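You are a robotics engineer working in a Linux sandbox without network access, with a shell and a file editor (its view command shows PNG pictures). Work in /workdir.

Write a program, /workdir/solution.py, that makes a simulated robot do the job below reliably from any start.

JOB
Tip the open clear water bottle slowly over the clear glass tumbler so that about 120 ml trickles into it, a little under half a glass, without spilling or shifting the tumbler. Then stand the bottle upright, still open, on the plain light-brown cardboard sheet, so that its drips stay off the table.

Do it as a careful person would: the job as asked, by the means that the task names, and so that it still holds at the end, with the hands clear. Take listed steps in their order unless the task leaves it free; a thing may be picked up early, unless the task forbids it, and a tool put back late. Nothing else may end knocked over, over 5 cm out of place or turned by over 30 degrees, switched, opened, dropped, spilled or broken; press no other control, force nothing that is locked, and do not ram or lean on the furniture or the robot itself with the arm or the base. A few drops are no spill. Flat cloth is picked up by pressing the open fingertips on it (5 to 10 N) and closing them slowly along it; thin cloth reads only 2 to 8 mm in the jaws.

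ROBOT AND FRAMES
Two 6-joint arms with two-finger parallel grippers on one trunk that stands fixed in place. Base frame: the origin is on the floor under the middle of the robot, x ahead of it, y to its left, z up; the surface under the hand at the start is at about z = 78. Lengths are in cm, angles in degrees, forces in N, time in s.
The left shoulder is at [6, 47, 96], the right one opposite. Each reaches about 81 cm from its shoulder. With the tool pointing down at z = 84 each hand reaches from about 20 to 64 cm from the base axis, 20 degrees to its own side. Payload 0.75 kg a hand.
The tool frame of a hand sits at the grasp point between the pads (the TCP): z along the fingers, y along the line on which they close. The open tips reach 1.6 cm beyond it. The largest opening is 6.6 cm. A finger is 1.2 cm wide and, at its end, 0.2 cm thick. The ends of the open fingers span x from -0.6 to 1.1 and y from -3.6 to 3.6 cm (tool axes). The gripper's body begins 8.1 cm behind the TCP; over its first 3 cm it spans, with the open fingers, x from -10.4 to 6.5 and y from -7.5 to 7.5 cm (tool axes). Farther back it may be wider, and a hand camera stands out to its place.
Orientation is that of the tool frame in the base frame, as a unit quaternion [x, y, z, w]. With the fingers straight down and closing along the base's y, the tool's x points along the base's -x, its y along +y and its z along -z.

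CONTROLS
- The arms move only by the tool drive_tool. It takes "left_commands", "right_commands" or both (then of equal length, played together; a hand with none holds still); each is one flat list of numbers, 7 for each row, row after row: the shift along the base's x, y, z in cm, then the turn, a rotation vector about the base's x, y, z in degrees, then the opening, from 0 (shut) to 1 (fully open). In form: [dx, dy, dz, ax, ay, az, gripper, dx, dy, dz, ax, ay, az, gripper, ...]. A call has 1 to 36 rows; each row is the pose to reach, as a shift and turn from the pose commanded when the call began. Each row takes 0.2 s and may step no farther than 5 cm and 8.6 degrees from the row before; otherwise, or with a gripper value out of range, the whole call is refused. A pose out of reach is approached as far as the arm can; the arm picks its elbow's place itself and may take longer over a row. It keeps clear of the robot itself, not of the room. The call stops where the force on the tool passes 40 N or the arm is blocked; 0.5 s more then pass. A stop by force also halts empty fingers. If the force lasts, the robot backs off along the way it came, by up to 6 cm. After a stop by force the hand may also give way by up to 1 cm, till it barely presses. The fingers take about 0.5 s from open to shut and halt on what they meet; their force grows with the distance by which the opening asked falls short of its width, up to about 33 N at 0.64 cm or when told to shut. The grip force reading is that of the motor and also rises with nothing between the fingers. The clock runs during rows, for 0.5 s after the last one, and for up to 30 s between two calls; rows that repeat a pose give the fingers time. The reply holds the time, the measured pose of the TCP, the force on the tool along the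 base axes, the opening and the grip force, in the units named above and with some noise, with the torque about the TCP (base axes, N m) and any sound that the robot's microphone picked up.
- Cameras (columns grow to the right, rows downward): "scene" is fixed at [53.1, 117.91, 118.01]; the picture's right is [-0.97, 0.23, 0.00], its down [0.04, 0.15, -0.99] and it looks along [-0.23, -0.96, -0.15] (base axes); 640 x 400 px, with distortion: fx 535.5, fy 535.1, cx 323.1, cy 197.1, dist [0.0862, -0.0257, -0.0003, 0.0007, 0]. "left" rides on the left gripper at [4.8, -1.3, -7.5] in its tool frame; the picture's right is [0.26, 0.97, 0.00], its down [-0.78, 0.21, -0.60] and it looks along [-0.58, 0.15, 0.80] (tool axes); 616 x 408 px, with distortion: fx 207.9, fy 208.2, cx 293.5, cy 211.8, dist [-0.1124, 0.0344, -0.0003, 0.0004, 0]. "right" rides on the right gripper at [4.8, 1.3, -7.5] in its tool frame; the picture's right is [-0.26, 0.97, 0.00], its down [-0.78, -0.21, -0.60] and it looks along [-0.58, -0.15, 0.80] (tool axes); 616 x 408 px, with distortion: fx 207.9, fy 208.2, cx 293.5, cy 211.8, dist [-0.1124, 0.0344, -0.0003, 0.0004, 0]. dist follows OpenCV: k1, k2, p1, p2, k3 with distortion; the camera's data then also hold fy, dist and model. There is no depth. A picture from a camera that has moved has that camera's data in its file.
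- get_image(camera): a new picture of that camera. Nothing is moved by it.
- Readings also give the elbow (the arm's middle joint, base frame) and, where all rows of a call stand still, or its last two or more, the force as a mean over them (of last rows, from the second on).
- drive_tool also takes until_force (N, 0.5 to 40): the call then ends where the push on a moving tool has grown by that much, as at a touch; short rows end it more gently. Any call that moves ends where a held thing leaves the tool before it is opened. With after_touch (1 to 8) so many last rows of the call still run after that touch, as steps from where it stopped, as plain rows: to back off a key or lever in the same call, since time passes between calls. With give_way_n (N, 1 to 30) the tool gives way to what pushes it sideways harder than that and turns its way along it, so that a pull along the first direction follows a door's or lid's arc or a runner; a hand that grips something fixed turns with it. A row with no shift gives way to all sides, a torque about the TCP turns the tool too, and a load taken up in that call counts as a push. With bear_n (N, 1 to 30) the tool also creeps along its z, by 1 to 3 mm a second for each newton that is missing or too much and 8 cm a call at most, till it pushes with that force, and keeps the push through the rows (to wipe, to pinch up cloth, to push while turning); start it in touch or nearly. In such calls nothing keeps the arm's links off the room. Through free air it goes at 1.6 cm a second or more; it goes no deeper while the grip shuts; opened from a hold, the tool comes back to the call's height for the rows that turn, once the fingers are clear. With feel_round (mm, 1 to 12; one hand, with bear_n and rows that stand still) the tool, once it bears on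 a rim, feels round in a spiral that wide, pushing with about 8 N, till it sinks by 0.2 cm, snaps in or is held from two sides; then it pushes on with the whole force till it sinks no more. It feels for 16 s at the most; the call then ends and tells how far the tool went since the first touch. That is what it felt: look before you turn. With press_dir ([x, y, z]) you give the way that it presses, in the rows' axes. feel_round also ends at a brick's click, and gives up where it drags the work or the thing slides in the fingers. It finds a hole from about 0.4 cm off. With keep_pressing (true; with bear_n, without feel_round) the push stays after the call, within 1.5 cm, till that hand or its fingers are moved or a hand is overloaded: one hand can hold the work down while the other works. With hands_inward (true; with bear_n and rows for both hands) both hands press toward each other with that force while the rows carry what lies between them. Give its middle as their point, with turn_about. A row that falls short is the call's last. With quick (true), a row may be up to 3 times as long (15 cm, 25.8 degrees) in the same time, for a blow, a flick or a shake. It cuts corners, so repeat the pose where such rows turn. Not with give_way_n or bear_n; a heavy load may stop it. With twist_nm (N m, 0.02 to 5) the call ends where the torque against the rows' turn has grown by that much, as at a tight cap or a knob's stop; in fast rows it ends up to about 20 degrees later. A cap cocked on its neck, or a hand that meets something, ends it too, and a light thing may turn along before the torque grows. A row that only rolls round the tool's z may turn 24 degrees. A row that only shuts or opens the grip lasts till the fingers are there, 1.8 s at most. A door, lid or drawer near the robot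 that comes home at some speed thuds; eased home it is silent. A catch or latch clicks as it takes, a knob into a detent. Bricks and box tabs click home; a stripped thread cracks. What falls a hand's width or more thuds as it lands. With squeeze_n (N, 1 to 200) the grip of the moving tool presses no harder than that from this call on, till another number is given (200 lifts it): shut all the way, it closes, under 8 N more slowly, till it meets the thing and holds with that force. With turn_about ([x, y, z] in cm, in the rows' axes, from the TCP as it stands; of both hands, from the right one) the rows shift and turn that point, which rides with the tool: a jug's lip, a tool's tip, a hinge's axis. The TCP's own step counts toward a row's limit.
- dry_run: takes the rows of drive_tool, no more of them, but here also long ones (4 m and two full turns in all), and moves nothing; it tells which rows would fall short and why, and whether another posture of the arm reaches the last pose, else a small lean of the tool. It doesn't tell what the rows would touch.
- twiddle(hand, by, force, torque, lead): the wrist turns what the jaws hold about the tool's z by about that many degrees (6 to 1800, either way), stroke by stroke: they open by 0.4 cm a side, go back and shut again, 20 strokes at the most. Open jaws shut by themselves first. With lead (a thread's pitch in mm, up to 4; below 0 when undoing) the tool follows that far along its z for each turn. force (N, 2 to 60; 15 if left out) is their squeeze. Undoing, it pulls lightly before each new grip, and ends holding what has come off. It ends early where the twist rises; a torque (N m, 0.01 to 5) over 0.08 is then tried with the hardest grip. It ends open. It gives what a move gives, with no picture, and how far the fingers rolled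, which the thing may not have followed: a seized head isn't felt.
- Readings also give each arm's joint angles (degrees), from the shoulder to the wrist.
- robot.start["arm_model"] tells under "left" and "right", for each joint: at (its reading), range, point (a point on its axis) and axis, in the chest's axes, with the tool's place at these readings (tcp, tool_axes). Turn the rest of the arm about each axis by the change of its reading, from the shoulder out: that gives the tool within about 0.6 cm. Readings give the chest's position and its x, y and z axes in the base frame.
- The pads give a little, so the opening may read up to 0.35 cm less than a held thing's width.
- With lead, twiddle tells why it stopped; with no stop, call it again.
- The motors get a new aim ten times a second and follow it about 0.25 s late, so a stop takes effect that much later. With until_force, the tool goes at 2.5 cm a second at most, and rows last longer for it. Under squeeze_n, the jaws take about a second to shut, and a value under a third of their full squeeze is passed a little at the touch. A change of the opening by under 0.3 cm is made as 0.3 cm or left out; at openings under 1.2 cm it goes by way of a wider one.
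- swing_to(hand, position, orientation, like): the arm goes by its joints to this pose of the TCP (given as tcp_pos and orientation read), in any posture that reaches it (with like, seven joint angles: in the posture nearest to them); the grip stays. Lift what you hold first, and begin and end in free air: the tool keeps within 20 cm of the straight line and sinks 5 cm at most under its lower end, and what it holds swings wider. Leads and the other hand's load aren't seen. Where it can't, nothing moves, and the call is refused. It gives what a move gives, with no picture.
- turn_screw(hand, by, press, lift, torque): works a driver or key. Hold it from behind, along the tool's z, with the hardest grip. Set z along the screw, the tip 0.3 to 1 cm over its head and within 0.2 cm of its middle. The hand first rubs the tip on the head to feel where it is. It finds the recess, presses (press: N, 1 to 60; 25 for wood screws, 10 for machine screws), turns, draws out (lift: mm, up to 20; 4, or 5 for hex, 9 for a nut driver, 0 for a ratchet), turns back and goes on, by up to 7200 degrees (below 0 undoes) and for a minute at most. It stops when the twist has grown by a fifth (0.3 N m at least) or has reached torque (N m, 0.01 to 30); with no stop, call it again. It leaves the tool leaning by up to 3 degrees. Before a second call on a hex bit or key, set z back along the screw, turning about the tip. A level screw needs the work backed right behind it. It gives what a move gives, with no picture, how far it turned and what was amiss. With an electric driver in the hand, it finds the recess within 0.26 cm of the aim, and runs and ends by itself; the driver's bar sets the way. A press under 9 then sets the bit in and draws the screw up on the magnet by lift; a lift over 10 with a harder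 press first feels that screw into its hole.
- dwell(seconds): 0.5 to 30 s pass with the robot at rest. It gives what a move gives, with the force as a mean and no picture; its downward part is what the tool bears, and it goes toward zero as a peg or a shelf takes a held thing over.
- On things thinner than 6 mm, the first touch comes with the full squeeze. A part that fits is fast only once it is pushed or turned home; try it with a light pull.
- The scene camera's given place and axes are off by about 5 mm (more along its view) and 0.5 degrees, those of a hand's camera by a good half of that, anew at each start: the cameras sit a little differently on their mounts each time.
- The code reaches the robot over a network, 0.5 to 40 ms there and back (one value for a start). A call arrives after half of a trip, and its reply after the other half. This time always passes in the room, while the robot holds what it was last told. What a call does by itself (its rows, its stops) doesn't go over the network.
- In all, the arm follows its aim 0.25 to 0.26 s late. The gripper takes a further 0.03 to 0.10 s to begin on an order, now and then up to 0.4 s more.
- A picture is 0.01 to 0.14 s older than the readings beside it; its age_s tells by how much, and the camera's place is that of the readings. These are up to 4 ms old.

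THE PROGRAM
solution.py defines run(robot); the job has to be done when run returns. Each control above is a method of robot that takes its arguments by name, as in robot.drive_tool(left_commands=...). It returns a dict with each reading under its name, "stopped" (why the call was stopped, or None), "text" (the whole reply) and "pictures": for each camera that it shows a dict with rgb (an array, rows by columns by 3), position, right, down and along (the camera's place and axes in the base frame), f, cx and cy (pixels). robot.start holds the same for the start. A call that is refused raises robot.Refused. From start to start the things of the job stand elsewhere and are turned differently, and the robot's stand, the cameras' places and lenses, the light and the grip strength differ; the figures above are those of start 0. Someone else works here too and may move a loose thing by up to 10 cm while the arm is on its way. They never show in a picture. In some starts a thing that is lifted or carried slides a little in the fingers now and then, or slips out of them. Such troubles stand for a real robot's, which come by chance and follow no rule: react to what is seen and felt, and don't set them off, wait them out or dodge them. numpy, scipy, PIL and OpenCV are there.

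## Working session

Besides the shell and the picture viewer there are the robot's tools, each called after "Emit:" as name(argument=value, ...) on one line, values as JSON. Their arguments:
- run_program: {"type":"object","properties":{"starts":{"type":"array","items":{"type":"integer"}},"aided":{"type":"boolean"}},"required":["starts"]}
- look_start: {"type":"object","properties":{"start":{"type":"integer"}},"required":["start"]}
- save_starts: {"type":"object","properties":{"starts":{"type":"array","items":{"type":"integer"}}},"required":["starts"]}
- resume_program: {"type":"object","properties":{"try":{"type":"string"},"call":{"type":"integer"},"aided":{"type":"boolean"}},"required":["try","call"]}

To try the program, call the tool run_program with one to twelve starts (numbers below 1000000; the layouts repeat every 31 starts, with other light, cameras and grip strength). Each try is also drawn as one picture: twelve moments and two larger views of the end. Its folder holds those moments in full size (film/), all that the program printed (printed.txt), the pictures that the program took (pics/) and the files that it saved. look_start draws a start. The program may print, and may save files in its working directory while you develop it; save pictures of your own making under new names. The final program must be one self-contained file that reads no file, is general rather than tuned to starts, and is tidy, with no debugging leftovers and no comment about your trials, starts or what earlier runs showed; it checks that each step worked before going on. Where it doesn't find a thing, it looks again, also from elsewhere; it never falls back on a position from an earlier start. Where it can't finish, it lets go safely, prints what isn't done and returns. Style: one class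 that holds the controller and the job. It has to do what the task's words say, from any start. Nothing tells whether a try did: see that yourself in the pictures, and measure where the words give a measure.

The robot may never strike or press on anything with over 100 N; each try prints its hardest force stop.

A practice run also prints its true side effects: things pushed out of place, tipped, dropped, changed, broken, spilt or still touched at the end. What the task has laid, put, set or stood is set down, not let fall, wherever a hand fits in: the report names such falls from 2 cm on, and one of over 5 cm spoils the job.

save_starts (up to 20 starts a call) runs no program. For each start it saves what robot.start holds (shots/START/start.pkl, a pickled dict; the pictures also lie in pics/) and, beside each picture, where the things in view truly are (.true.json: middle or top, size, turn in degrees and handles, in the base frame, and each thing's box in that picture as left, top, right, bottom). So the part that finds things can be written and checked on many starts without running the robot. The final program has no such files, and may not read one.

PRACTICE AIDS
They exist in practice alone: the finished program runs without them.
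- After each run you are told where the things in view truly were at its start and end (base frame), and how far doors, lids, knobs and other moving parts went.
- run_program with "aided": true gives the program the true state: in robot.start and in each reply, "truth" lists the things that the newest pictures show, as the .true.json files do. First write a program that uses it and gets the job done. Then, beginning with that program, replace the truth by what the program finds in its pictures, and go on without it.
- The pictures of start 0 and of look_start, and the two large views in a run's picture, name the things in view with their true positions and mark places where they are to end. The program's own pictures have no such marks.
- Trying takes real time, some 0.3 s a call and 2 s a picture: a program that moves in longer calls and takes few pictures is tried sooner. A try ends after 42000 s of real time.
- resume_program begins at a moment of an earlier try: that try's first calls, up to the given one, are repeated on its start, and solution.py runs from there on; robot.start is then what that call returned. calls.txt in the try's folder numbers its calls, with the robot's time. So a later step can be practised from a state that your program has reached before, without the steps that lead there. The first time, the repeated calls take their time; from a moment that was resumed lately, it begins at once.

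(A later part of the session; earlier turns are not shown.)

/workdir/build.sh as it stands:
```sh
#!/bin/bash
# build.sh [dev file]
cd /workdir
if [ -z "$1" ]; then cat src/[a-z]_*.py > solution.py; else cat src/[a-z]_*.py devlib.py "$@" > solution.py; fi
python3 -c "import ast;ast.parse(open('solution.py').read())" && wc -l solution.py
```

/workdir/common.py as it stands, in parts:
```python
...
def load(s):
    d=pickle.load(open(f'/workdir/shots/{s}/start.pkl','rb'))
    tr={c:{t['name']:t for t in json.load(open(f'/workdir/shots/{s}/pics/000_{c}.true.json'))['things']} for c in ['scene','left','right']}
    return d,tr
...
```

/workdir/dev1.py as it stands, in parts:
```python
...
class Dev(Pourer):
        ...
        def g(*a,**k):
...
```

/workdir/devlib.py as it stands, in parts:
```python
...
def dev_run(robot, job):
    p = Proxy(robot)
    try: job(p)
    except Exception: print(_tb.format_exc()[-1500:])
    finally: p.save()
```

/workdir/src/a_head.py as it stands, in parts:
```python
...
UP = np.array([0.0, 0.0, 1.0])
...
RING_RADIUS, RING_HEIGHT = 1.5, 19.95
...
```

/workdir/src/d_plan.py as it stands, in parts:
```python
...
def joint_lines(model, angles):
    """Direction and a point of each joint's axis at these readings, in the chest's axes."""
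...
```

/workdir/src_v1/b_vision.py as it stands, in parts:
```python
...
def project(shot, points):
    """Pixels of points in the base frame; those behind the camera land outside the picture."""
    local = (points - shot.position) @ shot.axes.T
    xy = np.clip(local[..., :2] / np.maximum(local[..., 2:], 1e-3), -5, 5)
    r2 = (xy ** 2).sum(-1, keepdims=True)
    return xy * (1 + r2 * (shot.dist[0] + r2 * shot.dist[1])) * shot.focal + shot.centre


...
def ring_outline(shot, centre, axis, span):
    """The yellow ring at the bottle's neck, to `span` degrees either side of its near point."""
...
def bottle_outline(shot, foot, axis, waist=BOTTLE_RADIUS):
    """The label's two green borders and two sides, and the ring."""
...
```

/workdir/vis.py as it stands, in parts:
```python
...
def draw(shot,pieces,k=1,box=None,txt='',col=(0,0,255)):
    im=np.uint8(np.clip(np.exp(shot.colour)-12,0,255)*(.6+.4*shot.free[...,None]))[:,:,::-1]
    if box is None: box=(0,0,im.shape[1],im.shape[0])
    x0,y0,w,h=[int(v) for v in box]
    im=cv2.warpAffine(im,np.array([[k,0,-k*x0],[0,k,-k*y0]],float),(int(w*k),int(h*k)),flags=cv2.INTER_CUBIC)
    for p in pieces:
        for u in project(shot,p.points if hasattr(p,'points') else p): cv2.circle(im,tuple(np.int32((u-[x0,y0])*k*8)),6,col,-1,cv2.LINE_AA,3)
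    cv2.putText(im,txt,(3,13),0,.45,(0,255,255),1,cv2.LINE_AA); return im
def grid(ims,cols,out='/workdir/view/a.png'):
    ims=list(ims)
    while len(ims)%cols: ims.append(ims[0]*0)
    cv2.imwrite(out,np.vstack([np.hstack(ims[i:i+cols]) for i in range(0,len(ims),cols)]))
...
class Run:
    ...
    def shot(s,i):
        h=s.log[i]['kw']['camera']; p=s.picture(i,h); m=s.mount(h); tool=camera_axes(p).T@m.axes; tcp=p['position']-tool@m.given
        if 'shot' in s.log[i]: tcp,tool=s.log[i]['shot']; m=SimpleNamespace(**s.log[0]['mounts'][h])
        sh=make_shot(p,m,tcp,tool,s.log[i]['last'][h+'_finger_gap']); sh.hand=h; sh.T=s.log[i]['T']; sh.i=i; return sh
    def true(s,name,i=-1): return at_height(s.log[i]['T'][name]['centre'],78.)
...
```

```bash
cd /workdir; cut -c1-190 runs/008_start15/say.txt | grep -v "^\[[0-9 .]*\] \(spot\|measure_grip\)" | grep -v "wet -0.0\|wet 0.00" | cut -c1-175
```

```text
[8 7.1] survey  -> None None b[-0.29  0.65] t[-0.52  0.42] s[0.14 0.35]
[8 7.1] choose_hand  -> None right
[17 20.6] reach_for_bottle  -> 41.036408966263664 right
[28 28.3] close_in  -> ok right TRUE [42.5, -2.9, 88.6] 0
[29 29.9] set_fingers  -> None right
[37 36.6] take_bottle  -> None right gap 5.24 grip [ 0.1  -0.12 -0.92] [ 0.01 -2.13 -0.04] mid [42.26 -1.87 94.71] tilt 1.2
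[42 43.1] SHORT {'left': np.float64(16.9)} ['move', 'go_over']
[46 46.0] SHORT {'left': np.float64(16.7)} ['move', 'watch']
[62 57.6] carry  -> True right gap 5.24 grip [ 0.13 -0.27 -1.  ] [ 0.29 -1.72 -1.37] mid [ 63.97 -21.02  94.63] tilt 1.7
[71 67.2] set_fingers  -> None right
[77 73.9] back_off  -> None right
[79 77.5] WEIGH 0 79
[88 82.9] close_in  -> ok right TRUE [62.6, -22.3, 90.4] 0
[89 84.5] set_fingers  -> None right
[97 92.4] locate ['tumbler'] -> None right gap 5.28 grip [ 0.15 -0.21 -0.79] [ 0.08 -2.48 -0.4 ] mid [ 62.72 -21.45  93.62] tilt 2.5
[117 106.8] carry  -> True right gap 5.28 grip [ 0.14 -0.17 -0.79] [ 0.07 -2.74 -0.34] mid [47.61  9.28 94.51] tilt 0.0
[122 111.8] come_alongside  -> ok right gap 5.28 grip [ 0.14 -0.17 -0.79] [ 0.07 -2.74 -0.34] mid [47.76  9.26 94.48] tilt 0.0 match [0.45 0.51 0.55]
[130 121.1] aim  -> True right gap 5.28 grip [ 0.16 -0.13 -0.8 ] [ 0.12 -2.56 -0.55] mid [47.33  9.87 90.85] tilt 60.4
[165 139.2] trickle  -> False right gap 5.28 grip [ 0.16 -0.13 -0.8 ] [ 0.12 -2.56 -0.55] mid [47.4   9.96 90.76] tilt 59.8 level 1.20 vol 0
[168 143.1] STOP ['right'] stopped in row 3 (right hand): the force on the tool passed its limit at 40 N (the readings are from after the stop); the commanded pose is now the 
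[170 145.4] SHORT {'right': np.float64(3.8)} ['move', 'right_bottle']
[172 148.3] STOP ['right'] stopped in row 4 (right hand): the force on the tool passed its limit at 40 N (the readings are from after the stop); the commanded pose is now the 
[179 156.5] locate ['tumbler'] -> None right gap 5.28 grip [ 0.16 -0.17 -0.8 ] [ 0.08 -2.89 -0.37] mid [48.27  9.49 94.47] tilt 0.0
[181 156.5] carry  -> True right gap 5.28 grip [ 0.15 -0.17 -0.8 ] [ 0.08 -2.99 -0.36] mid [48.27  9.49 94.47] tilt 0.0
[186 161.6] come_alongside  -> ok right gap 5.28 grip [ 0.15 -0.17 -0.8 ] [ 0.08 -2.99 -0.36] mid [48.33  9.46 94.72] tilt 0.0 match [0.47 0.49 0.56]
[194 171.6] aim  -> True right gap 5.28 grip [ 0.17 -0.14 -0.81] [ 0.13 -2.87 -0.6 ] mid [47.21  9.84 90.99] tilt 60.6
[223 187.4] trickle  -> False right gap 5.28 grip [ 0.17 -0.14 -0.81] [ 0.13 -2.87 -0.6 ] mid [47.16  9.75 90.35] tilt 59.9 level 1.20 vol 0
[234 200.7] locate ['tumbler'] -> None right gap 5.28 grip [ 0.16 -0.16 -0.8 ] [ 0.1  -3.28 -0.46] mid [47.74  9.41 95.25] tilt 1.3
[237 202.1] carry  -> True right gap 5.28 grip [ 0.15 -0.15 -0.79] [ 0.07 -3.44 -0.34] mid [47.51  8.32 94.52] tilt 0.0
[242 207.8] come_alongside  -> ok right gap 5.28 grip [ 0.15 -0.15 -0.79] [ 0.07 -3.44 -0.34] mid [47.51  8.29 94.69] tilt 0.0 match [0.54 0.51 0.52]
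[261 224.1] aim  -> True right gap 5.28 grip [ 0.17 -0.13 -0.8 ] [ 0.14 -3.31 -0.65] mid [44.94  9.8  91.05] tilt 60.3
[304 242.6]   tilt 79.5 (78) wet 0.097 level 1.20 False free [5.8  0.04] vol 0 rate 0.0 lip [ 1.73 -0.42  5.23] off [ 3.05 -0.74 -0.16]
[306 243.4]   tilt 79.6 (78) wet 0.112 level 1.20 False free [5.4  0.05] vol 0 rate 0.0 lip [ 1.74 -0.42  5.23] off [ 3.05 -0.74 -0.16]
[308 244.1]   tilt 80.4 (79) wet 0.153 level 1.20 False free [6.2  0.05] vol 0 rate 0.0 lip [ 1.75 -0.48  5.06] off [ 3.05 -0.74 -0.16]
[310 244.9]   tilt 80.6 (79) wet 0.174 level 1.20 False free [6.2  0.07] vol 0 rate 0.0 lip [ 1.71 -0.5   5.05] off [ 3.05 -0.78 -0.16]
[312 245.7]   tilt 81.4 (80) wet 0.196 level 1.20 False free [6.2  0.05] vol 0 rate 0.0 lip [ 1.73 -0.51  4.88] off [ 3.06 -0.75 -0.17]
[314 246.4]   tilt 81.6 (80) wet 0.210 level 1.20 False free [2.45 0.09] vol 0 rate 0.0 lip [ 1.65 -0.48  4.86] off [ 3.   -0.73 -0.17]
[316 247.3]   tilt 82.4 (81) wet 0.210 level 2.10 True free [2.1  0.12] vol 32 rate 13.3 lip [ 1.63 -0.63  4.67] off [ 3.04 -0.78 -0.23]
[318 248.1]   tilt 82.4 (81) wet 0.216 level 2.25 True free [2.25 0.11] vol 37 rate 15.6 lip [ 1.67 -0.58  4.69] off [ 3.06 -0.76 -0.21]
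[320 248.9]   tilt 82.4 (81) wet 0.236 level 2.55 True free [2.55 0.1 ] vol 48 rate 19.3 lip [ 1.7  -0.61  4.71] off [ 3.07 -0.76 -0.21]
[322 249.7]   tilt 82.4 (81) wet 0.226 level 2.45 True free [2.45 0.14] vol 45 rate 5.3 lip [ 1.68 -0.62  4.75] off [ 3.05 -0.77 -0.19]
[324 250.4]   tilt 82.4 (81) wet 0.232 level 2.50 True free [2.5  0.13] vol 46 rate 3.9 lip [ 1.65 -0.57  4.78] off [ 3.02 -0.71 -0.18]
[326 251.2]   tilt 82.6 (81) wet 0.239 level 2.70 True free [2.7  0.09] vol 54 rate 2.4 lip [ 1.62 -0.59  4.77] off [ 3.02 -0.73 -0.18]
[328 252.0]   tilt 83.6 (82) wet 0.242 level 2.90 True free [2.9  0.12] vol 61 rate 7.1 lip [ 1.54 -0.66  4.59] off [ 2.92 -0.75 -0.15]
[330 252.8]   tilt 83.6 (82) wet 0.235 level 2.90 True free [2.9  0.18] vol 61 rate 6.1 lip [ 1.53 -0.68  4.57] off [ 2.91 -0.76 -0.19]
[332 253.6]   tilt 83.6 (82) wet 0.232 level 3.25 True free [3.25 0.15] vol 74 rate 8.4 lip [ 1.5  -0.6   4.62] off [ 2.89 -0.68 -0.14]
[334 254.3]   tilt 83.7 (82) wet 0.231 level 3.15 True free [3.15 0.15] vol 70 rate 4.0 lip [ 1.44 -0.67  4.64] off [ 2.87 -0.73 -0.15]
[336 255.1]   tilt 84.5 (83) wet 0.235 level 3.45 True free [3.45 0.1 ] vol 81 rate 8.8 lip [ 1.34 -0.67  4.48] off [ 2.78 -0.71 -0.16]
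[338 255.9]   tilt 84.5 (83) wet 0.229 level 3.55 True free [3.55 0.11] vol 85 rate 4.8 lip [ 1.33 -0.68  4.49] off [ 2.77 -0.71 -0.17]
[340 256.6]   tilt 84.7 (83) wet 0.237 level 3.50 True free [3.5  0.12] vol 83 rate 5.6 lip [ 1.35 -0.68  4.49] off [ 2.79 -0.72 -0.16]
[342 257.4]   tilt 84.9 (83) wet 0.230 level 3.75 True free [3.75 0.11] vol 92 rate 4.9 lip [ 1.33 -0.69  4.45] off [ 2.82 -0.7  -0.2 ]
[344 258.2]   tilt 85.1 (84) wet 0.222 level 3.75 True free [3.75 0.19] vol 92 rate 3.3 lip [ 1.31 -0.7   4.47] off [ 2.82 -0.75 -0.16]
[346 258.9]   tilt 85.5 (84) wet 0.231 level 4.00 True free [4.   0.14] vol 102 rate 8.2 lip [ 1.42 -0.79  4.32] off [ 2.85 -0.73 -0.21]
[348 259.7]   tilt 85.6 (84) wet 0.239 level 4.00 False free [4.3  0.09] vol 102 rate 4.1 lip [ 1.43 -0.82  4.34] off [ 2.9  -0.75 -0.2 ]
[350 260.5]   tilt 85.8 (84) wet 0.221 level 4.20 True free [4.2  0.11] vol 109 rate 7.4 lip [ 1.4  -0.79  4.38] off [ 2.87 -0.71 -0.15]
[352 261.3]   tilt 86.0 (85) wet 0.233 level 4.20 False free [5.05 0.08] vol 109 rate 3.2 lip [ 1.42 -0.81  4.34] off [ 2.89 -0.7  -0.19]
[354 262.1]   tilt 86.5 (85) wet 0.228 level 4.20 False free [4.85 0.06] vol 109 rate 3.2 lip [ 1.59 -0.93  4.18] off [ 2.89 -0.77 -0.21]
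[356 262.8]   tilt 86.8 (85) wet 0.224 level 4.20 False free [5.2  0.08] vol 109 rate 0.0 lip [ 1.57 -0.92  4.16] off [ 2.89 -0.77 -0.21]
[358 263.6]   tilt 87.7 (86) wet 0.227 level 4.20 False free [5.15 0.08] vol 109 rate 0.0 lip [ 1.43 -0.95  4.07] off [ 2.88 -0.77 -0.16]
[360 264.4]   tilt 88.2 (87) wet 0.233 level 5.00 True free [5.   0.11] vol 140 rate 13.3 lip [ 1.45 -0.96  3.98] off [ 2.9  -0.77 -0.17]
[364 269.9] trickle  -> True right gap 5.28 grip [ 0.17 -0.13 -0.8 ] [ 0.14 -3.31 -0.65] mid [45.18  9.82 92.66] tilt 61.1 level 5.15 vol 146
[371 277.9] pour  -> None right gap 5.24 grip [ 0.16 -0.21 -0.8 ] [ 0.19 -3.75 -0.91] mid [45.89  9.38 95.06] tilt 0.0
[377 285.5] SHORT {'left': np.float64(13.3)} ['move', 'go_over']
[381 288.4] SHORT {'left': np.float64(13.2)} ['move', 'watch']
[401 302.7] carry  -> True right gap 5.24 grip [ 0.16 -0.22 -0.79] [ 0.16 -4.01 -0.77] mid [ 63.96 -21.15  95.56] tilt 0.0
[411 313.4] set_fingers  -> None right
[417 320.2] back_off  -> None right
[419 323.7] WEIGH 120.0 419
[430 330.3] close_in  -> ok right TRUE [63.3, -22.0, 90.4] 0
[431 331.9] set_fingers  -> None right
[439 338.8] locate ['sheet'] -> None right gap 5.36 grip [ 0.1  -0.29 -0.79] [ 0.32 -1.43 -1.52] mid [ 63.52 -21.39  93.47] tilt 2.2
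[455 350.9] carry  -> True right gap 5.36 grip [ 0.1  -0.28 -0.79] [ 0.33 -1.33 -1.54] mid [ 36.83 -21.59  94.77] tilt 0.0
[465 361.7] set_fingers  -> None right
[471 368.5] back_off  -> None right
[471 368.5] set_down  -> None right
[471 368.5] stand_bottle  -> None right TRUE [36.8, -22.4, 88.9] 0
[474 369.7] locate ['bottle'] -> None right
[474 369.7] stands_on_sheet  -> True right
[477 376.1] withdraw  -> None right
```

```bash
cd /workdir && tail -12 runs/008_start4/say.txt | cut -c1-190
```

```text
[36 38.0] measure_grip  -> True left gap 5.31 grip [ 1.69  0.17 -0.66] [-0.11  8.92  0.53] mid [30.43  3.52 94.  ] tilt 0.0 TRUE [30.9, 4.0, 94.7] 9
[36 38.0] take_bottle  -> None left gap 5.31 grip [ 1.69  0.17 -0.66] [-0.11  8.92  0.53] mid [30.43  3.52 94.  ] tilt 0.0
[42 46.0] measure_grip  -> True left gap 5.3 grip [ 2.11  0.4  -0.67] [ 0.02  3.57 -0.1 ] mid [36.4  -0.46 93.75] tilt 5.2 TRUE [36.7, 0.0, 94.2] 10
[46 49.0] measure_grip  -> True left gap 5.3 grip [ 2.1   0.39 -0.66] [-0.02  3.34  0.1 ] mid [41.9  -4.57 94.25] tilt 0.0 TRUE [42.1, -4.1, 94.7] 5
[50 51.8] measure_grip  -> True left gap 5.3 grip [ 2.09  0.39 -0.65] [-0.01  3.13  0.04] mid [47.29 -8.71 94.11] tilt 0.0 TRUE [47.5, -8.3, 94.6] 4
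[54 54.6] measure_grip  -> True left gap 5.3 grip [ 2.11  0.39 -0.65] [ 0.03  3.45 -0.13] mid [ 52.94 -12.83  94.42] tilt 0.0 TRUE [53.1, -12.5, 94.8] 4
[60 59.2] SHORT {'left': np.float64(4.0)} ['move', 'carry']
[61 59.2] measure_grip  -> True left gap 5.3 grip [ 2.09  0.4  -0.66] [-0.03  3.15  0.15] mid [ 55.2  -14.58  94.35] tilt 0.0 TRUE [55.3, -14.3, 94.7] 4
[66 62.5] SHORT {'left': np.float64(11.0)} ['move', 'carry']
[67 62.5] measure_grip  -> True left gap 5.3 grip [ 2.1   0.39 -0.66] [ 0.01  3.35 -0.07] mid [ 55.26 -14.56  94.24] tilt 0.0 TRUE [55.4, -14.3, 94.5] 4
[68 62.5] carry  -> True left gap 5.3 grip [ 2.1   0.39 -0.66] [ 0.01  3.35 -0.07] mid [ 55.26 -14.56  94.24] tilt 0.0
[72 66.0] SHORT {'left': np.float64(11.1)} ['move', 'weigh']
```

```bash
cd /workdir && python3 -c "
from vis import *
r=Run('008_start15'); ims=[]
for i in (79,419):
    sh=r.shot(i); c=project(sh,np.array([55.,-22,79.8])); print(c)
    ims.append(cv2.rotate(draw(sh,[],k=7,box=(c[0]-45,c[1]-35,90,70)),cv2.ROTATE_180))
grid(ims,2)
"; grep -n "tilt" runs/008_start15/say.txt | grep wet | sed -n '1p;8p;14,17p;28,32p' | cut -c1-170; sed -n 8,22p runs/008_start4/say.txt | cut -c1-190
```

```text
[239.13 115.18]
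[235.96  73.77]
47:[131 121.1]   tilt 60.4 (59) wet 0.000 level 1.20 False free [5.8  0.02] vol 0 rate 0.0 lip [2.13 0.01 8.23] off [0.27 0.12 0.32]
54:[145 127.3]   tilt 66.7 (66) wet 0.000 level 1.20 False free [6.1  0.02] vol 0 rate 0.0 lip [ 2.15 -0.18  7.03] off [ 0.98 -0.26  0.29]
60:[157 132.2]   tilt 72.3 (71) wet 0.003 level 1.20 False free [7.   0.03] vol 0 rate 0.0 lip [ 2.04 -0.29  5.88] off [ 1.18 -0.39  0.25]
61:[159 133.0]   tilt 73.2 (72) wet 0.004 level 1.20 False free [6.9  0.03] vol 0 rate 0.0 lip [ 1.92 -0.32  5.68] off [ 1.2  -0.41  0.24]
62:[161 133.8]   tilt 74.4 (73) wet 0.003 level 1.20 False free [6.9  0.03] vol 0 rate 0.0 lip [ 2.15 -0.45  5.34] off [ 1.41 -0.51  0.16]
77:[195 171.6]   tilt 60.6 (59) wet 0.000 level 1.20 False free [6.75 0.02] vol 0 rate 0.0 lip [ 1.88 -0.01  8.36] off [0.12 0.08 0.35]
88:[217 181.2]   tilt 70.8 (70) wet 0.000 level 1.20 False free [6.75 0.02] vol 0 rate 0.0 lip [ 1.98 -0.55  5.75] off [ 1.29 -0.47  0.2 ]
89:[219 182.0]   tilt 72.0 (71) wet -0.001 level 1.20 False free [7.15 0.02] vol 0 rate 0.0 lip [ 2.11 -0.66  5.49] off [ 1.43 -0.56  0.2 ]
104:[262 224.1]   tilt 60.3 (59) wet 0.000 level 1.20 False free [7.   0.03] vol 0 rate 0.0 lip [ 2.45 -0.18  8.13] off [ 2.41 -0.65  0.01]
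105:[264 225.3]   tilt 61.0 (60) wet 0.001 level 1.20 False free [6.95 0.03] vol 0 rate 0.0 lip [ 2.57 -0.19  8.09] off [ 2.56 -0.67  0.  ]
106:[266 226.3]   tilt 62.1 (61) wet 0.001 level 1.20 False free [6.95 0.03] vol 0 rate 0.0 lip [ 2.58 -0.19  7.84] off [ 2.7  -0.69 -0.05]
[15 19.7] spot ['tumbler'] -> False left b[-0.2  0.3] t[-0.18  0.1 ] s[-0.13  0.47] at [52.82  9.2 ]
[16 21.7] reach_for_bottle  -> -90.55607176971887 left
[27 29.5] close_in  -> ok left TRUE [31.0, 2.3, 88.6] 0
[28 31.6] set_fingers  -> None left
[29 31.6] measure_grip  -> True left gap 5.34 grip [ 0.68  0.15 -0.97] [ 0.05  8.11 -0.22] mid [30.46  1.99 87.86] tilt 8.7 TRUE [31.0, 2.3, 88.7] 0
[32 34.2] measure_grip  -> True left gap 5.31 grip [ 1.7   0.18 -0.67] [-0.01  8.98  0.03] mid [30.43  3.36 88.86] tilt 0.0 TRUE [31.0, 3.8, 89.5] 8
[36 38.0] measure_grip  -> True left gap 5.31 grip [ 1.69  0.17 -0.66] [-0.11  8.92  0.53] mid [30.43  3.52 94.  ] tilt 0.0 TRUE [30.9, 4.0, 94.7] 9
[36 38.0] take_bottle  -> None left gap 5.31 grip [ 1.69  0.17 -0.66] [-0.11  8.92  0.53] mid [30.43  3.52 94.  ] tilt 0.0
[42 46.0] measure_grip  -> True left gap 5.3 grip [ 2.11  0.4  -0.67] [ 0.02  3.57 -0.1 ] mid [36.4  -0.46 93.75] tilt 5.2 TRUE [36.7, 0.0, 94.2] 10
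[46 49.0] measure_grip  -> True left gap 5.3 grip [ 2.1   0.39 -0.66] [-0.02  3.34  0.1 ] mid [41.9  -4.57 94.25] tilt 0.0 TRUE [42.1, -4.1, 94.7] 5
[50 51.8] measure_grip  -> True left gap 5.3 grip [ 2.09  0.39 -0.65] [-0.01  3.13  0.04] mid [47.29 -8.71 94.11] tilt 0.0 TRUE [47.5, -8.3, 94.6] 4
[54 54.6] measure_grip  -> True left gap 5.3 grip [ 2.11  0.39 -0.65] [ 0.03  3.45 -0.13] mid [ 52.94 -12.83  94.42] tilt 0.0 TRUE [53.1, -12.5, 94.8] 4
[60 59.2] SHORT {'left': np.float64(4.0)} ['move', 'carry']
[61 59.2] measure_grip  -> True left gap 5.3 grip [ 2.09  0.4  -0.66] [-0.03  3.15  0.15] mid [ 55.2  -14.58  94.35] tilt 0.0 TRUE [55.3, -14.3, 94.7] 4
[66 62.5] SHORT {'left': np.float64(11.0)} ['move', 'carry']
```

View /workdir/view/a.png

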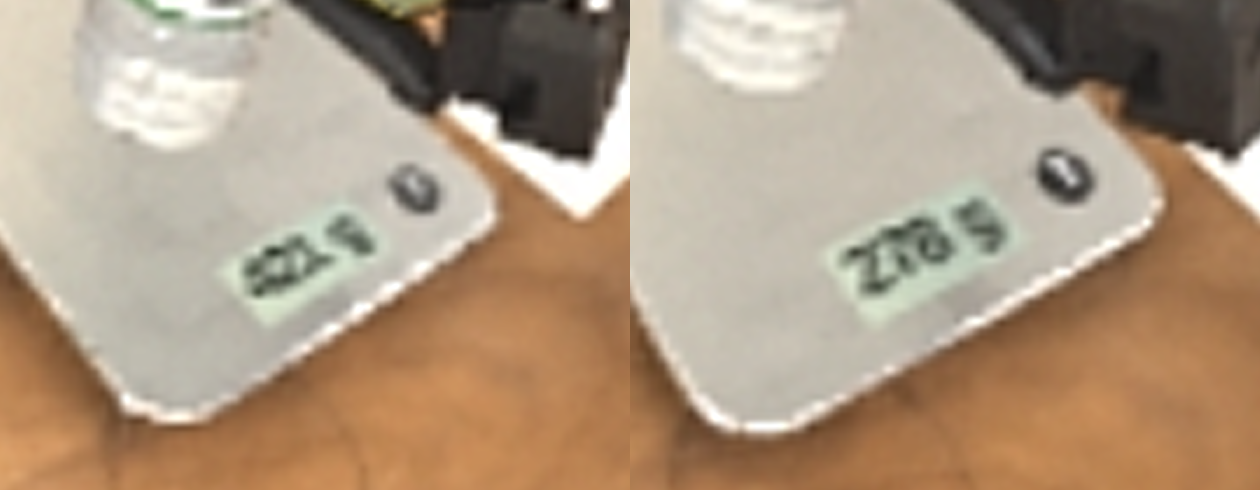

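```bash
cd /workdir; python3 -c "
from vis import *
r=Run('008_start15'); ims=[]
foot,ax=[d['scene'] for d in r.log if 'scene' in d][-1]
for i in (262,300,330,346,352,356,360,364):
    sh=r.shot(i); c=project(sh,foot+8*UP); f,a=r.log[i]['held']
    T=sh.T; print(i,'held mid',f+10.65*a-foot,'true',np.array(T['water bottle']['centre'])-r.true('tumbler'), 'cam',sh.position-foot)
    ims.append(cv2.rotate(draw(sh,[ring_outline(sh,f+RING_HEIGHT*a,a,175)] if i in(262,300) else [],k=3,box=(c[0]-60,c[1]-80,120,170)),cv2.ROTATE_180))
grid(ims,4)
for i in range(164,176):
    d=r.log[i]
    if d['call']=='drive_tool': print(i,d['right_joint angles'],d['right_wrist_force'],d['right_tcp_pos'],np.array(d['kw']['right_commands'][-7:]),len(d['kw']['right_commands'])//7)
"
```

```text
262 held mid [ 7.87 -5.42 13.1 ] true [ 8.5 -5.8 13.1] cam [-20.02   2.    18.92]
300 held mid [ 7.9  -5.21 13.7 ] true [ 8.5 -5.6 13.7] cam [-20.01   2.02  18.85]
330 held mid [ 7.89 -5.21 13.95] true [ 8.5 -5.6 13.9] cam [-20.     2.03  18.81]
346 held mid [ 7.91 -5.23 14.09] true [ 8.6 -5.6 14.1] cam [-20.     2.03  18.8 ]
352 held mid [ 7.9  -5.22 14.19] true [ 8.6 -5.6 14.2] cam [-20.     2.03  18.79]
356 held mid [ 8.01 -5.31 14.16] true [ 8.7 -5.7 14.1] cam [-20.     2.03  18.79]
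360 held mid [ 7.93 -5.23 14.21] true [ 8.6 -5.6 14.2] cam [-20.     2.03  18.79]
364 held mid [ 8.12 -5.4  14.71] true [ 8.7 -5.8 14.6] cam [-20.     2.03  18.78]
166 [55.4, 49.0, 0.0, 73.3, 21.4, -16.9, -76.5] [2.3, 2.0, -9.7] [48.01, 10.21, 89.45] [ 0.    0.    1.51  4.33  4.74 -1.62  0.  ] 3
167 [55.4, 48.9, 0.0, 73.0, 24.0, -14.7, -72.2] [8.2, 12.7, -23.0] [47.91, 10.17, 89.1] [ 0.05  0.04  2.88  5.19  4.52 -1.56  0.  ] 3
168 [55.4, 48.8, 0.0, 72.4, 25.0, -14.1, -71.4] [0.6, 1.3, -2.3] [48.0, 10.27, 89.42] [ 0.1   0.05  2.52  2.3  -0.09 -0.3   0.  ] 3
169 [55.4, 48.8, 0.0, 72.8, 25.0, -14.0, -71.3] [11.6, 14.7, -12.1] [47.91, 10.16, 89.1] [ 0.06 -0.01  2.91  2.09 -1.15  0.01  0.  ] 3
170 [55.4, 48.5, 0.0, 72.8, 23.8, -14.0, -70.1] [15.9, 20.5, -21.8] [47.87, 10.24, 89.48] [ 0.1   0.06  2.52  1.88 -1.07 -0.03  0.  ] 3
171 [55.6, 48.5, 0.0, 72.2, 33.2, -14.2, -58.1] [10.5, 13.5, -25.6] [48.27, 10.05, 89.78] [ 0.1   0.    1.76 14.82 14.74 -6.06  0.  ] 6
172 [55.8, 48.4, 0.0, 72.2, 34.5, -14.5, -53.1] [-1.3, 0.0, -1.1] [48.19, 10.15, 89.95] [-0.15  0.18  2.66 14.71 12.43 -4.09  0.  ] 6
173 [55.6, 48.2, 0.0, 72.8, 26.4, -14.3, -26.5] [13.2, 17.7, -15.7] [47.92, 10.24, 89.92] [-0.12  0.15  3.39 15.5  12.4  -3.47  0.  ] 7
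174 [55.2, 45.9, 0.0, 72.8, 22.9, -14.0, -22.4] [1.9, 4.5, -13.3] [48.15, 10.34, 92.8] [ 0.16  0.02  3.39  2.78 -0.99  0.22  0.  ] 4
```

View /workdir/view/a.png

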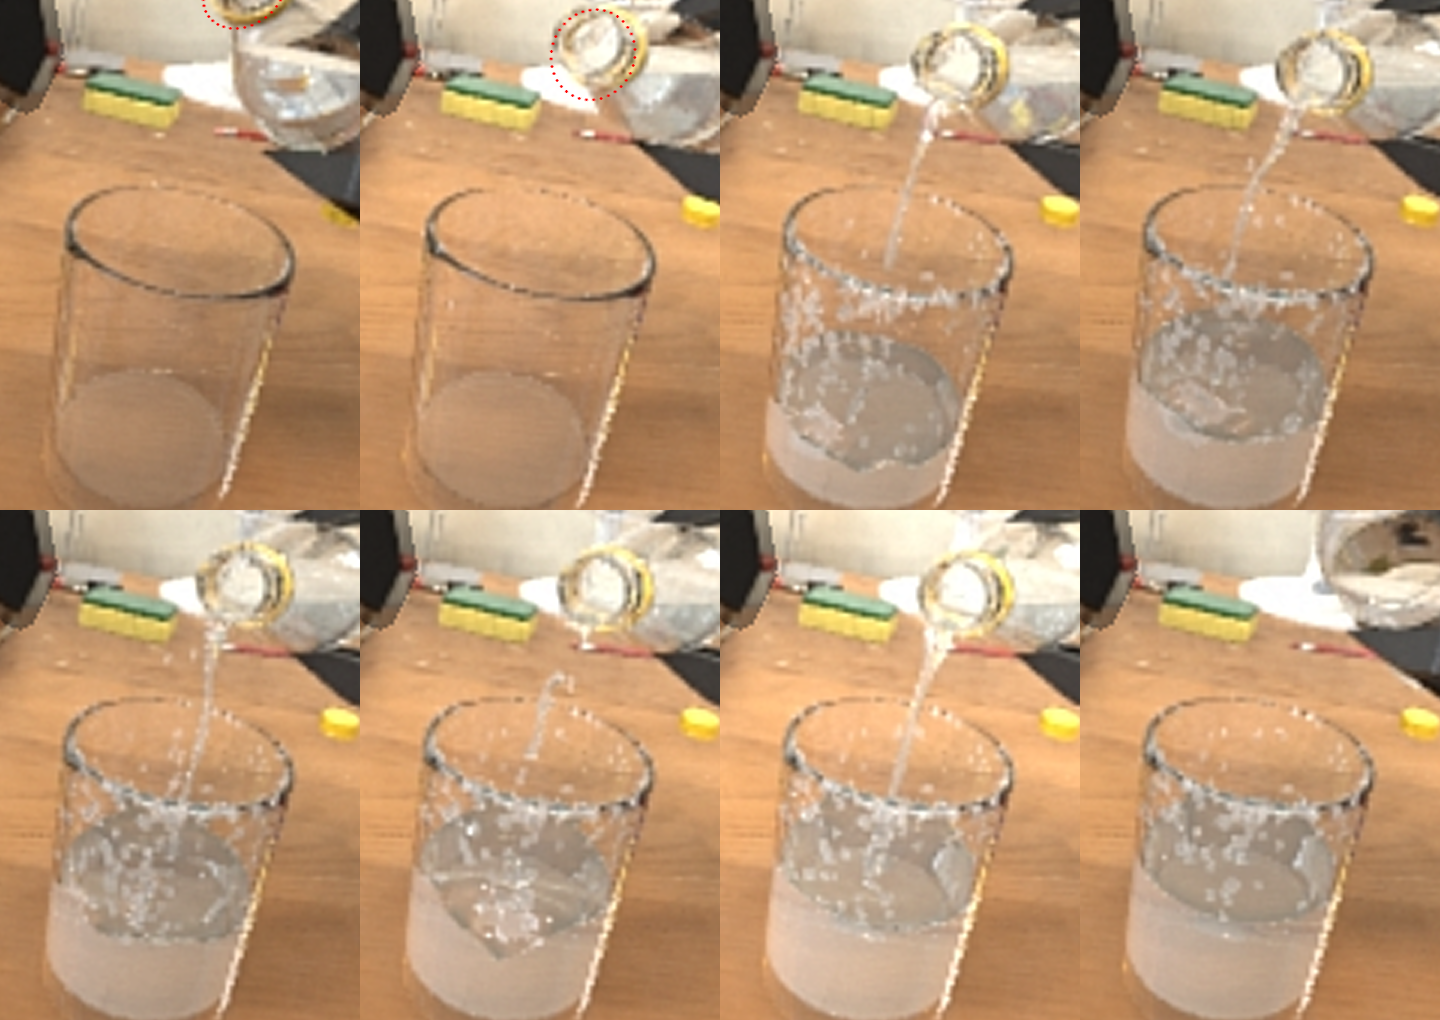

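```bash
cd /workdir; cat > t19.py <<'E'
from vis import *
r=Run('008_start15'); M=r.log[0]['arm_model']['right']; ch=np.array(r.log[0]['chest position']); prev=None
for i,d in enumerate(r.log):
    if d['call']=='drive_tool' and 'right_commands' in d['kw']:
        q=np.array(d['right_joint angles']); ax,pt=joint_lines(M,q); p=np.array(d['right_tcp_pos']); F=np.array(d['right_wrist_force']); m=np.array(d['right_moment'])
        tau=(ax*(np.cross((p-pt-ch)/100,F)+m)).sum(1)
        if prev is not None and (np.linalg.norm(F)>24 or 29<i<38 or 164<i<176 or 364<i<372): print(i,d['where'][4:][-1][:9],'F %2.0f'%np.linalg.norm(F),'tau',tau[[1,3,5]],'dq',(q-prev)[[1,3,5]],'q',q[[1,3]],'cmd',np.array(d['kw']['right_commands'][-7:-4]),bool(d['stopped']) or '')
        prev=q
r=Run('008_start4'); ims=[]
for i in (27,29,32,42):
    sh=r.shot(i); g=r.log[i+1].get('grip') or None
    j=[k for k,c in r.pics if k>i and r.log[k].get('grip')][0]; g=r.log[j]['grip']
    ims.append(draw(sh,bottle_outline(sh,sh.tcp+sh.tool@g[0],sh.tool@g[1],2.7) if i>27 else [],k=1.2,txt=str(i)))
grid(ims,2)
E
python3 t19.py
```

```text
31 take_bott F 16 tau [6.05 1.08 1.52] dq [-0.7  0.   2.2] q [ 35.9 109.8] cmd [ 0.05 -0.03  2.  ] 
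32 take_bott F 21 tau [8.08 1.83 2.21] dq [-1.5  0.4  1. ] q [ 34.4 110.2] cmd [0.07 0.06 2.01] 
33 take_bott F 18 tau [8.12 2.71 2.79] dq [-0.9  0.1  0. ] q [ 33.5 110.3] cmd [0.06 0.17 1.1 ] 
35 take_bott F 16 tau [8.9  5.96 2.59] dq [-3.6 -0.2  4.1] q [ 29.9 110.1] cmd [0.03 0.08 2.54] 
36 take_bott F 16 tau [8.93 5.89 2.53] dq [-2.9 -0.8  4.5] q [ 27.  109.3] cmd [-0.05  0.07  1.91] 
166 right_bot F 10 tau [6.2  3.17 1.06] dq [ 0.  -0.1  0.9] q [49.  73.3] cmd [0.   0.   1.51] 
167 right_bot F 28 tau [14.8   6.4   2.86] dq [-0.1 -0.3  2.2] q [48.9 73. ] cmd [0.05 0.04 2.88] 
168 right_bot F  3 tau [ 1.05  0.22 -0.18] dq [-0.1 -0.6  0.6] q [48.8 72.4] cmd [0.1  0.05 2.52] True
169 right_bot F 22 tau [7.37 1.31 1.16] dq [0.  0.4 0.1] q [48.8 72.8] cmd [ 0.06 -0.01  2.91] 
170 right_bot F 34 tau [13.67  3.92  2.33] dq [-0.3  0.   0. ] q [48.5 72.8] cmd [0.1  0.06 2.52] 
171 right_bot F 31 tau [17.    7.61  3.32] dq [ 0.  -0.6 -0.2] q [48.5 72.2] cmd [0.1  0.   1.76] 
172 right_bot F  2 tau [ 0.39  0.21 -0.17] dq [-0.1  0.  -0.3] q [48.4 72.2] cmd [-0.15  0.18  2.66] True
173 right_bot F 27 tau [9.7  2.13 1.52] dq [-0.2  0.6  0.2] q [48.2 72.8] cmd [-0.12  0.15  3.39] 
174 right_bot F 14 tau [8.88 4.67 1.81] dq [-2.3  0.   0.3] q [45.9 72.8] cmd [0.16 0.02 3.39] 
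229 right_bot F 27 tau [8.6  1.19 1.02] dq [-0.2  0.1  0.4] q [44.7 73.7] cmd [-0.08 -0.04 -0.09] 
244 aim F 25 tau [8.17 1.13 0.92] dq [-0.1  0.1  0.6] q [43.  76.5] cmd [ 0.1  -0.13  0.02] 
365 right_bot F 11 tau [7.02 4.18 1.45] dq [ 0.  -0.3  0.4] q [45.  77.3] cmd [0.   0.   0.68] 
366 right_bot F 12 tau [8.03 4.79 1.27] dq [-0.9 -0.6  1. ] q [44.1 76.7] cmd [-0.07  0.13  1.31] 
367 right_bot F 13 tau [8.23 4.77 1.62] dq [-0.8  0.   1.4] q [43.3 76.7] cmd [ 0.03 -0.04  0.81] 
368 right_bot F 13 tau [7.28 3.45 1.33] dq [-0.1 -0.4 -1.3] q [43.2 76.3] cmd [ 0.1  -0.11  0.03] 
369 right_bot F 13 tau [5.77 1.97 1.49] dq [ 0.  -0.2 -0.3] q [43.2 76.1] cmd [-0.1  -0.06 -0.33] 
370 right_bot F 19 tau [6.01 0.61 0.86] dq [-0.1  0.5  0.7] q [43.1 76.6] cmd [-0.12 -0.04 -0.45] 
```

View /workdir/view/a.png

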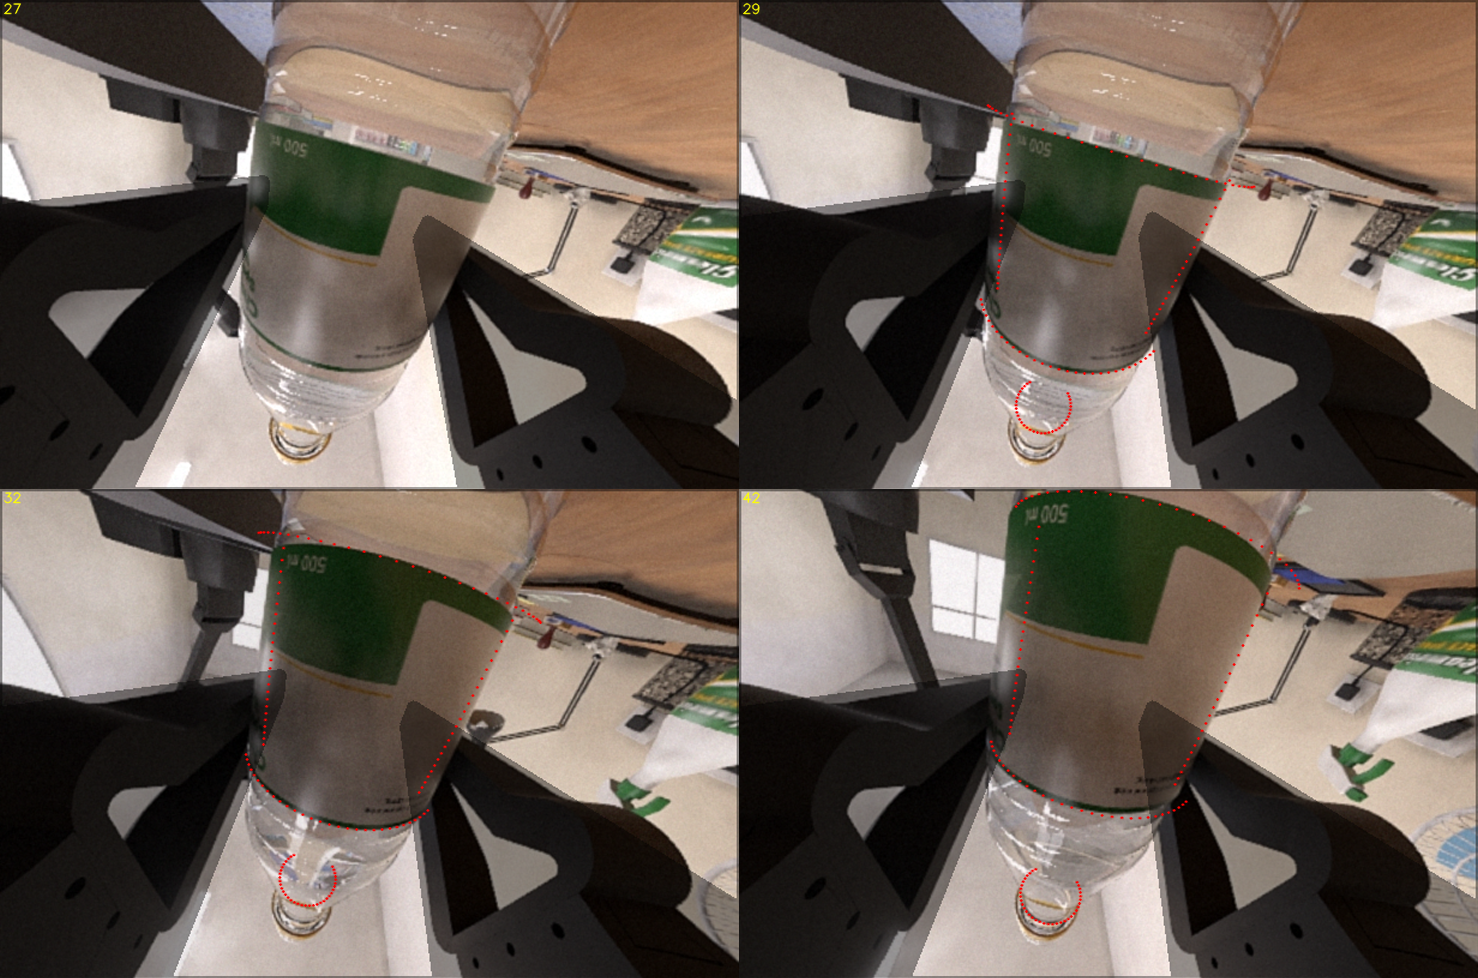

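```bash
cd /workdir && sed -n 163,168p runs/008_start15/calls.txt | cut -c1-150; python3 -c "
import pickle,json
L=pickle.load(open('runs/008_start15/log.pkl','rb'))
json.dump(L[0]['arm_model']['right'],open('model.json','w'))
for i in range(162,168): print(i,L[i]['call'],L[i].get('time_s'))
"; cat > dev3.py <<E
M=$(cat model.json)
def job(r):
    def go(rows,tag,**k):
        d=r.drive_tool(right_commands=np.c_[np.array(rows,float),np.zeros((len(rows),4))].ravel().tolist(),**k)
        q=np.array(d['right_joint angles']); ax,pt=joint_lines(M,q); p=np.array(d['right_tcp_pos']); F=np.array(d['right_wrist_force'])
        tau=(ax*(np.cross((p-pt-[0,0,96])/100,F)+d['right_moment'])).sum(1)
        print(tag,'z',p[2],'q',q[[1,3,5]],'F%3.0f'%np.linalg.norm(F),tau[[1,3,5]].round(1),(d['stopped'] or '')[:16])
    for _ in range(9): go([[0,0,.4],[0,0,.8]],'up')
    for _ in range(6): go([[0,0,-.6],[0,0,-1.2]],'dn')
    for _ in range(9): go([[0,0,.4],[0,0,.8]],'up')
def run(robot): dev_run(robot,job)
E
./build.sh dev3.py
```

```text
163 136.7 s drive_tool
164 139.2 s dwell
165 139.2 s get_image
166 140.4 s drive_tool
167 141.5 s drive_tool
168 143.1 s drive_tool
162 drive_tool 135.0
163 drive_tool 136.7
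164 dwell 139.2
165 get_image None
166 drive_tool 140.4
167 drive_tool 141.5
1349 solution.py
```

Emit:
resume_program(try="008_start15", call=165)

```text
start 15: the program crashed; ended at 139 s after 0 calls; force stops 0; side effects: water tipped; water is still touched; picture: runs/009_start15/film.png
truly, at the start (base frame, cm): water bottle middle [42.5, -2.9, 88.6], turned 111.0 degrees; tumbler middle [36.8, 14.8, 82.6], turned -174.0 degrees; packing board middle [34.3, -23.6, 78.1], turned 67.0 degrees; kitchen scale tare button middle [54.4, -27.5, 79.9], slid to -0.0 (shut 0.0, open 0.2); kitchen scale middle [63.0, -22.0, 78.9], turned -90.0 degrees
truly, at the end (base frame, cm): water bottle middle [47.8, 9.1, 90.7], turned -170.0 degrees; tumbler middle [36.8, 14.8, 82.6], turned -174.0 degrees; packing board middle [34.3, -23.6, 78.1], turned 67.0 degrees; lid middle [63.0, 0.0, 78.6], turned -90.0 degrees; middle table drawer middle [44.8, -7.5, 65.7], slid to 0.0 (shut 0.0, open 33.0); poetry book cover middle [63.0, 36.7, 81.1], turned to -0.0 degrees (shut 0.0, open 180.0); book middle [63.0, 36.2, 79.5], turned -90.0 degrees; pencil middle [81.5, 1.0, 78.4], turned -81.0 degrees; kitchen scale middle [63.0, -22.0, 78.9], turned -90.0 degrees; sponge middle [82.5, 18.5, 79.6]; kitchen scale tare button middle [54.4, -27.5, 79.9], slid to -0.0 (shut 0.0, open 0.2); spray bottle trigger middle [81.7, -11.6, 100.5], turned to -0.0 degrees (shut 0.0, open 20.0); left table drawer middle [44.8, 44.5, 65.7], slid to 0.0 (shut 0.0, open 33.0); book label middle [78.2, 35.0, 78.0], turned -90.0 degrees; spray bottle middle [83.0, -15.0, 91.5], turned -70.0 degrees; paste tub lid middle [86.5, 32.0, 82.6], turned -90.0 degrees
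truly, parts that move: kitchen scale tare button slides from 0 (shut) to 2 (open) mm: -0 at the start, -0 to -0 on the way, -0 at the end; middle table drawer slides from 0 (shut) to 330 (open) mm: 0 at the start, 0 to 0 on the way, 0 at the end; spray bottle trigger turns from 0 (shut) to 20 (open) degrees: -0 at the start, -0 to -0 on the way, -0 at the end; poetry book cover turns from 0 (shut) to 180 (open) degrees: -0 at the start, -0 to -0 on the way, -0 at the end; ink pad lid turns from 0 (shut) to 180 (open) degrees: 180 at the start, 180 to 180 on the way, 180 at the end; desk fan speed dial turns from 0 (shut) to 120 (open) degrees: 0 at the start, 0 to 0 on the way, 0 at the end; left table drawer slides from 0 (shut) to 330 (open) mm: 0 at the start, 0 to 0 on the way, 0 at the end
Traceback (most recent call last):
  File "solution.py", line 1339, in <module>
    M={"at": [50.06, 6.46, 0.0, 78.3, 0.1, 95.71, 49.95], "range": [[-175.0, 175.0], [-104.0, 70.0], [0.0, 0.0], [2.0, 178.0], [-175.0, 175.0], [-105.0, 126.0], [-175.0, 175.0]], "point": [[6.0, -47.0, -4.81], [6.0, -47.0, 0.0], [6.0, -47.0, 0.0], [11.97, -39.88, 29.14], [24.75, -24.61, 30.96], [31.15, -16.97, 31.88], [31.08, -17.02, 21.4]], "axis": [[0.0, 0.0, 1.0], [-0.7667, 0.642, 0.0], [0.0, 0.0, 0.0], [-0.7667, 0.642, 0.0], [0.6393, 0.7635, 0.0913], [-0.7668, 0.6419, 0.0017], [-0.0066, -0.0052, -1.0]], "slides": [false, false, false, false, false, false, false], "tcp": [31.02, -17.07, 11.9], "tool_axes": [[-1.0, -0.0012, 0.0058], [-0.0013, 1.0, -0.0052], [-0.0058, -0.0052, -1.0]]}
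                                                                                                                                                                                                                                                                                                                                                                                                                                                                                                                                            ^^^^^
NameError: name 'false' is not defined. Did you mean: 'False'?
```

```bash
cd /workdir && sed -i 's/false/False/g' dev3.py && ./build.sh dev3.py
```

```text
1349 solution.py
```

Emit:
resume_program(try="008_start15", call=165)

```text
start 15: the program ran to its end; ended at 162 s after 24 calls; force stops 0; side effects: water tipped; water is still touched; picture: runs/010_start15/film.png
truly, at the start (base frame, cm): water bottle middle [42.5, -2.9, 88.6], turned 111.0 degrees; tumbler middle [36.8, 14.8, 82.6], turned -174.0 degrees; packing board middle [34.3, -23.6, 78.1], turned 67.0 degrees; kitchen scale tare button middle [54.4, -27.5, 79.9], slid to -0.0 (shut 0.0, open 0.2); kitchen scale middle [63.0, -22.0, 78.9], turned -90.0 degrees
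truly, at the end (base frame, cm): water bottle middle [47.6, 9.3, 94.6], turned -168.0 degrees; tumbler middle [36.8, 14.8, 82.6], turned -174.0 degrees; packing board middle [34.3, -23.6, 78.1], turned 67.0 degrees; lid middle [63.0, 0.0, 78.6], turned -90.0 degrees; middle table drawer middle [44.8, -7.5, 65.7], slid to 0.0 (shut 0.0, open 33.0); poetry book cover middle [63.0, 36.7, 81.1], turned to -0.0 degrees (shut 0.0, open 180.0); book middle [63.0, 36.2, 79.5], turned -90.0 degrees; pencil middle [81.5, 1.0, 78.4], turned -81.0 degrees; kitchen scale middle [63.0, -22.0, 78.9], turned -90.0 degrees; sponge middle [82.5, 18.5, 79.6]; spray bottle trigger middle [81.7, -11.6, 100.5], turned to -0.0 degrees (shut 0.0, open 20.0); kitchen scale tare button middle [54.4, -27.5, 79.9], slid to -0.0 (shut 0.0, open 0.2); left table drawer middle [44.8, 44.5, 65.7], slid to 0.0 (shut 0.0, open 33.0); book label middle [78.2, 35.0, 78.0], turned -90.0 degrees; spray bottle middle [83.0, -15.0, 91.5], turned -70.0 degrees
truly, parts that move: kitchen scale tare button slides from 0 (shut) to 2 (open) mm: -0 at the start, -0 to -0 on the way, -0 at the end; middle table drawer slides from 0 (shut) to 330 (open) mm: 0 at the start, 0 to 0 on the way, 0 at the end; poetry book cover turns from 0 (shut) to 180 (open) degrees: -0 at the start, -0 to -0 on the way, -0 at the end; spray bottle trigger turns from 0 (shut) to 20 (open) degrees: -0 at the start, -0 to -0 on the way, -0 at the end; left table drawer slides from 0 (shut) to 330 (open) mm: 0 at the start, 0 to 0 on the way, 0 at the end
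up z 89.55 q [ 49.1  73.3 -17.1] F 10 [4.1 3.9 0.9] 
up z 89.3 q [ 49.   73.3 -16.3] F 10 [6.5 3.8 1.3] 
up z 89.07 q [ 49.   73.2 -15.4] F 15 [9.7 5.1 2. ] 
up z 89.87 q [ 48.2  73.2 -14.7] F 16 [9.3 4.4 1.7] 
up z 90.43 q [ 47.6  72.9 -13.7] F 15 [10.   5.8  2. ] 
up z 91.15 q [ 47.   72.5 -12.7] F 14 [9.2 5.4 1.9] 
up z 92.13 q [ 46.   72.5 -11.9] F 15 [10.   5.5  1.9] 
up z 92.74 q [ 45.3  72.3 -11.1] F 14 [9.3 5.3 1.9] 
up z 93.52 q [ 45.   71.3 -10. ] F 14 [9.1 5.4 1.7] 
dn z 93.92 q [ 45.   71.3 -10.8] F 20 [5.7 0.6 1. ] 
dn z 93.97 q [ 45.   71.9 -12.1] F  9 [ 2.  -0.   0.5] 
dn z 94.19 q [ 45.   72.2 -13.6] F  5 [-1.6 -1.5 -0.1] 
dn z 93.0 q [ 46.   72.8 -15. ] F  4 [-1.4 -1.3 -0. ] 
dn z 91.86 q [ 47.2  72.9 -16.2] F  4 [-1.5 -1.3 -0. ] 
dn z 90.69 q [ 48.5  73.  -17.5] F  4 [-1.1 -1.1 -0. ] 
up z 90.47 q [ 48.5  73.  -17. ] F  8 [1.7 2.3 0.3] 
up z 90.24 q [ 48.5  73.  -16.4] F 15 [5.3 1.2 0.6] 
up z 89.96 q [ 48.5  73.  -15.6] F 17 [7.6 2.5 1.1] 
up z 89.78 q [ 48.4  73.  -14.7] F 19 [11.   5.2  2. ] 
up z 90.28 q [ 47.7  72.9 -13.8] F 16 [10.8  6.5  2.3] 
up z 91.14 q [ 46.8  72.8 -12.8] F 15 [9.7 5.8 2.1] 
up z 92.14 q [ 45.9  72.7 -12.1] F 16 [9.9 5.2 1.9] 
up z 92.73 q [ 45.3  72.4 -11.2] F 14 [9.3 5.5 1.8] 
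up z 93.55 q [ 44.8  71.8 -10.3] F 14 [9.1 5.5 1.8]
```

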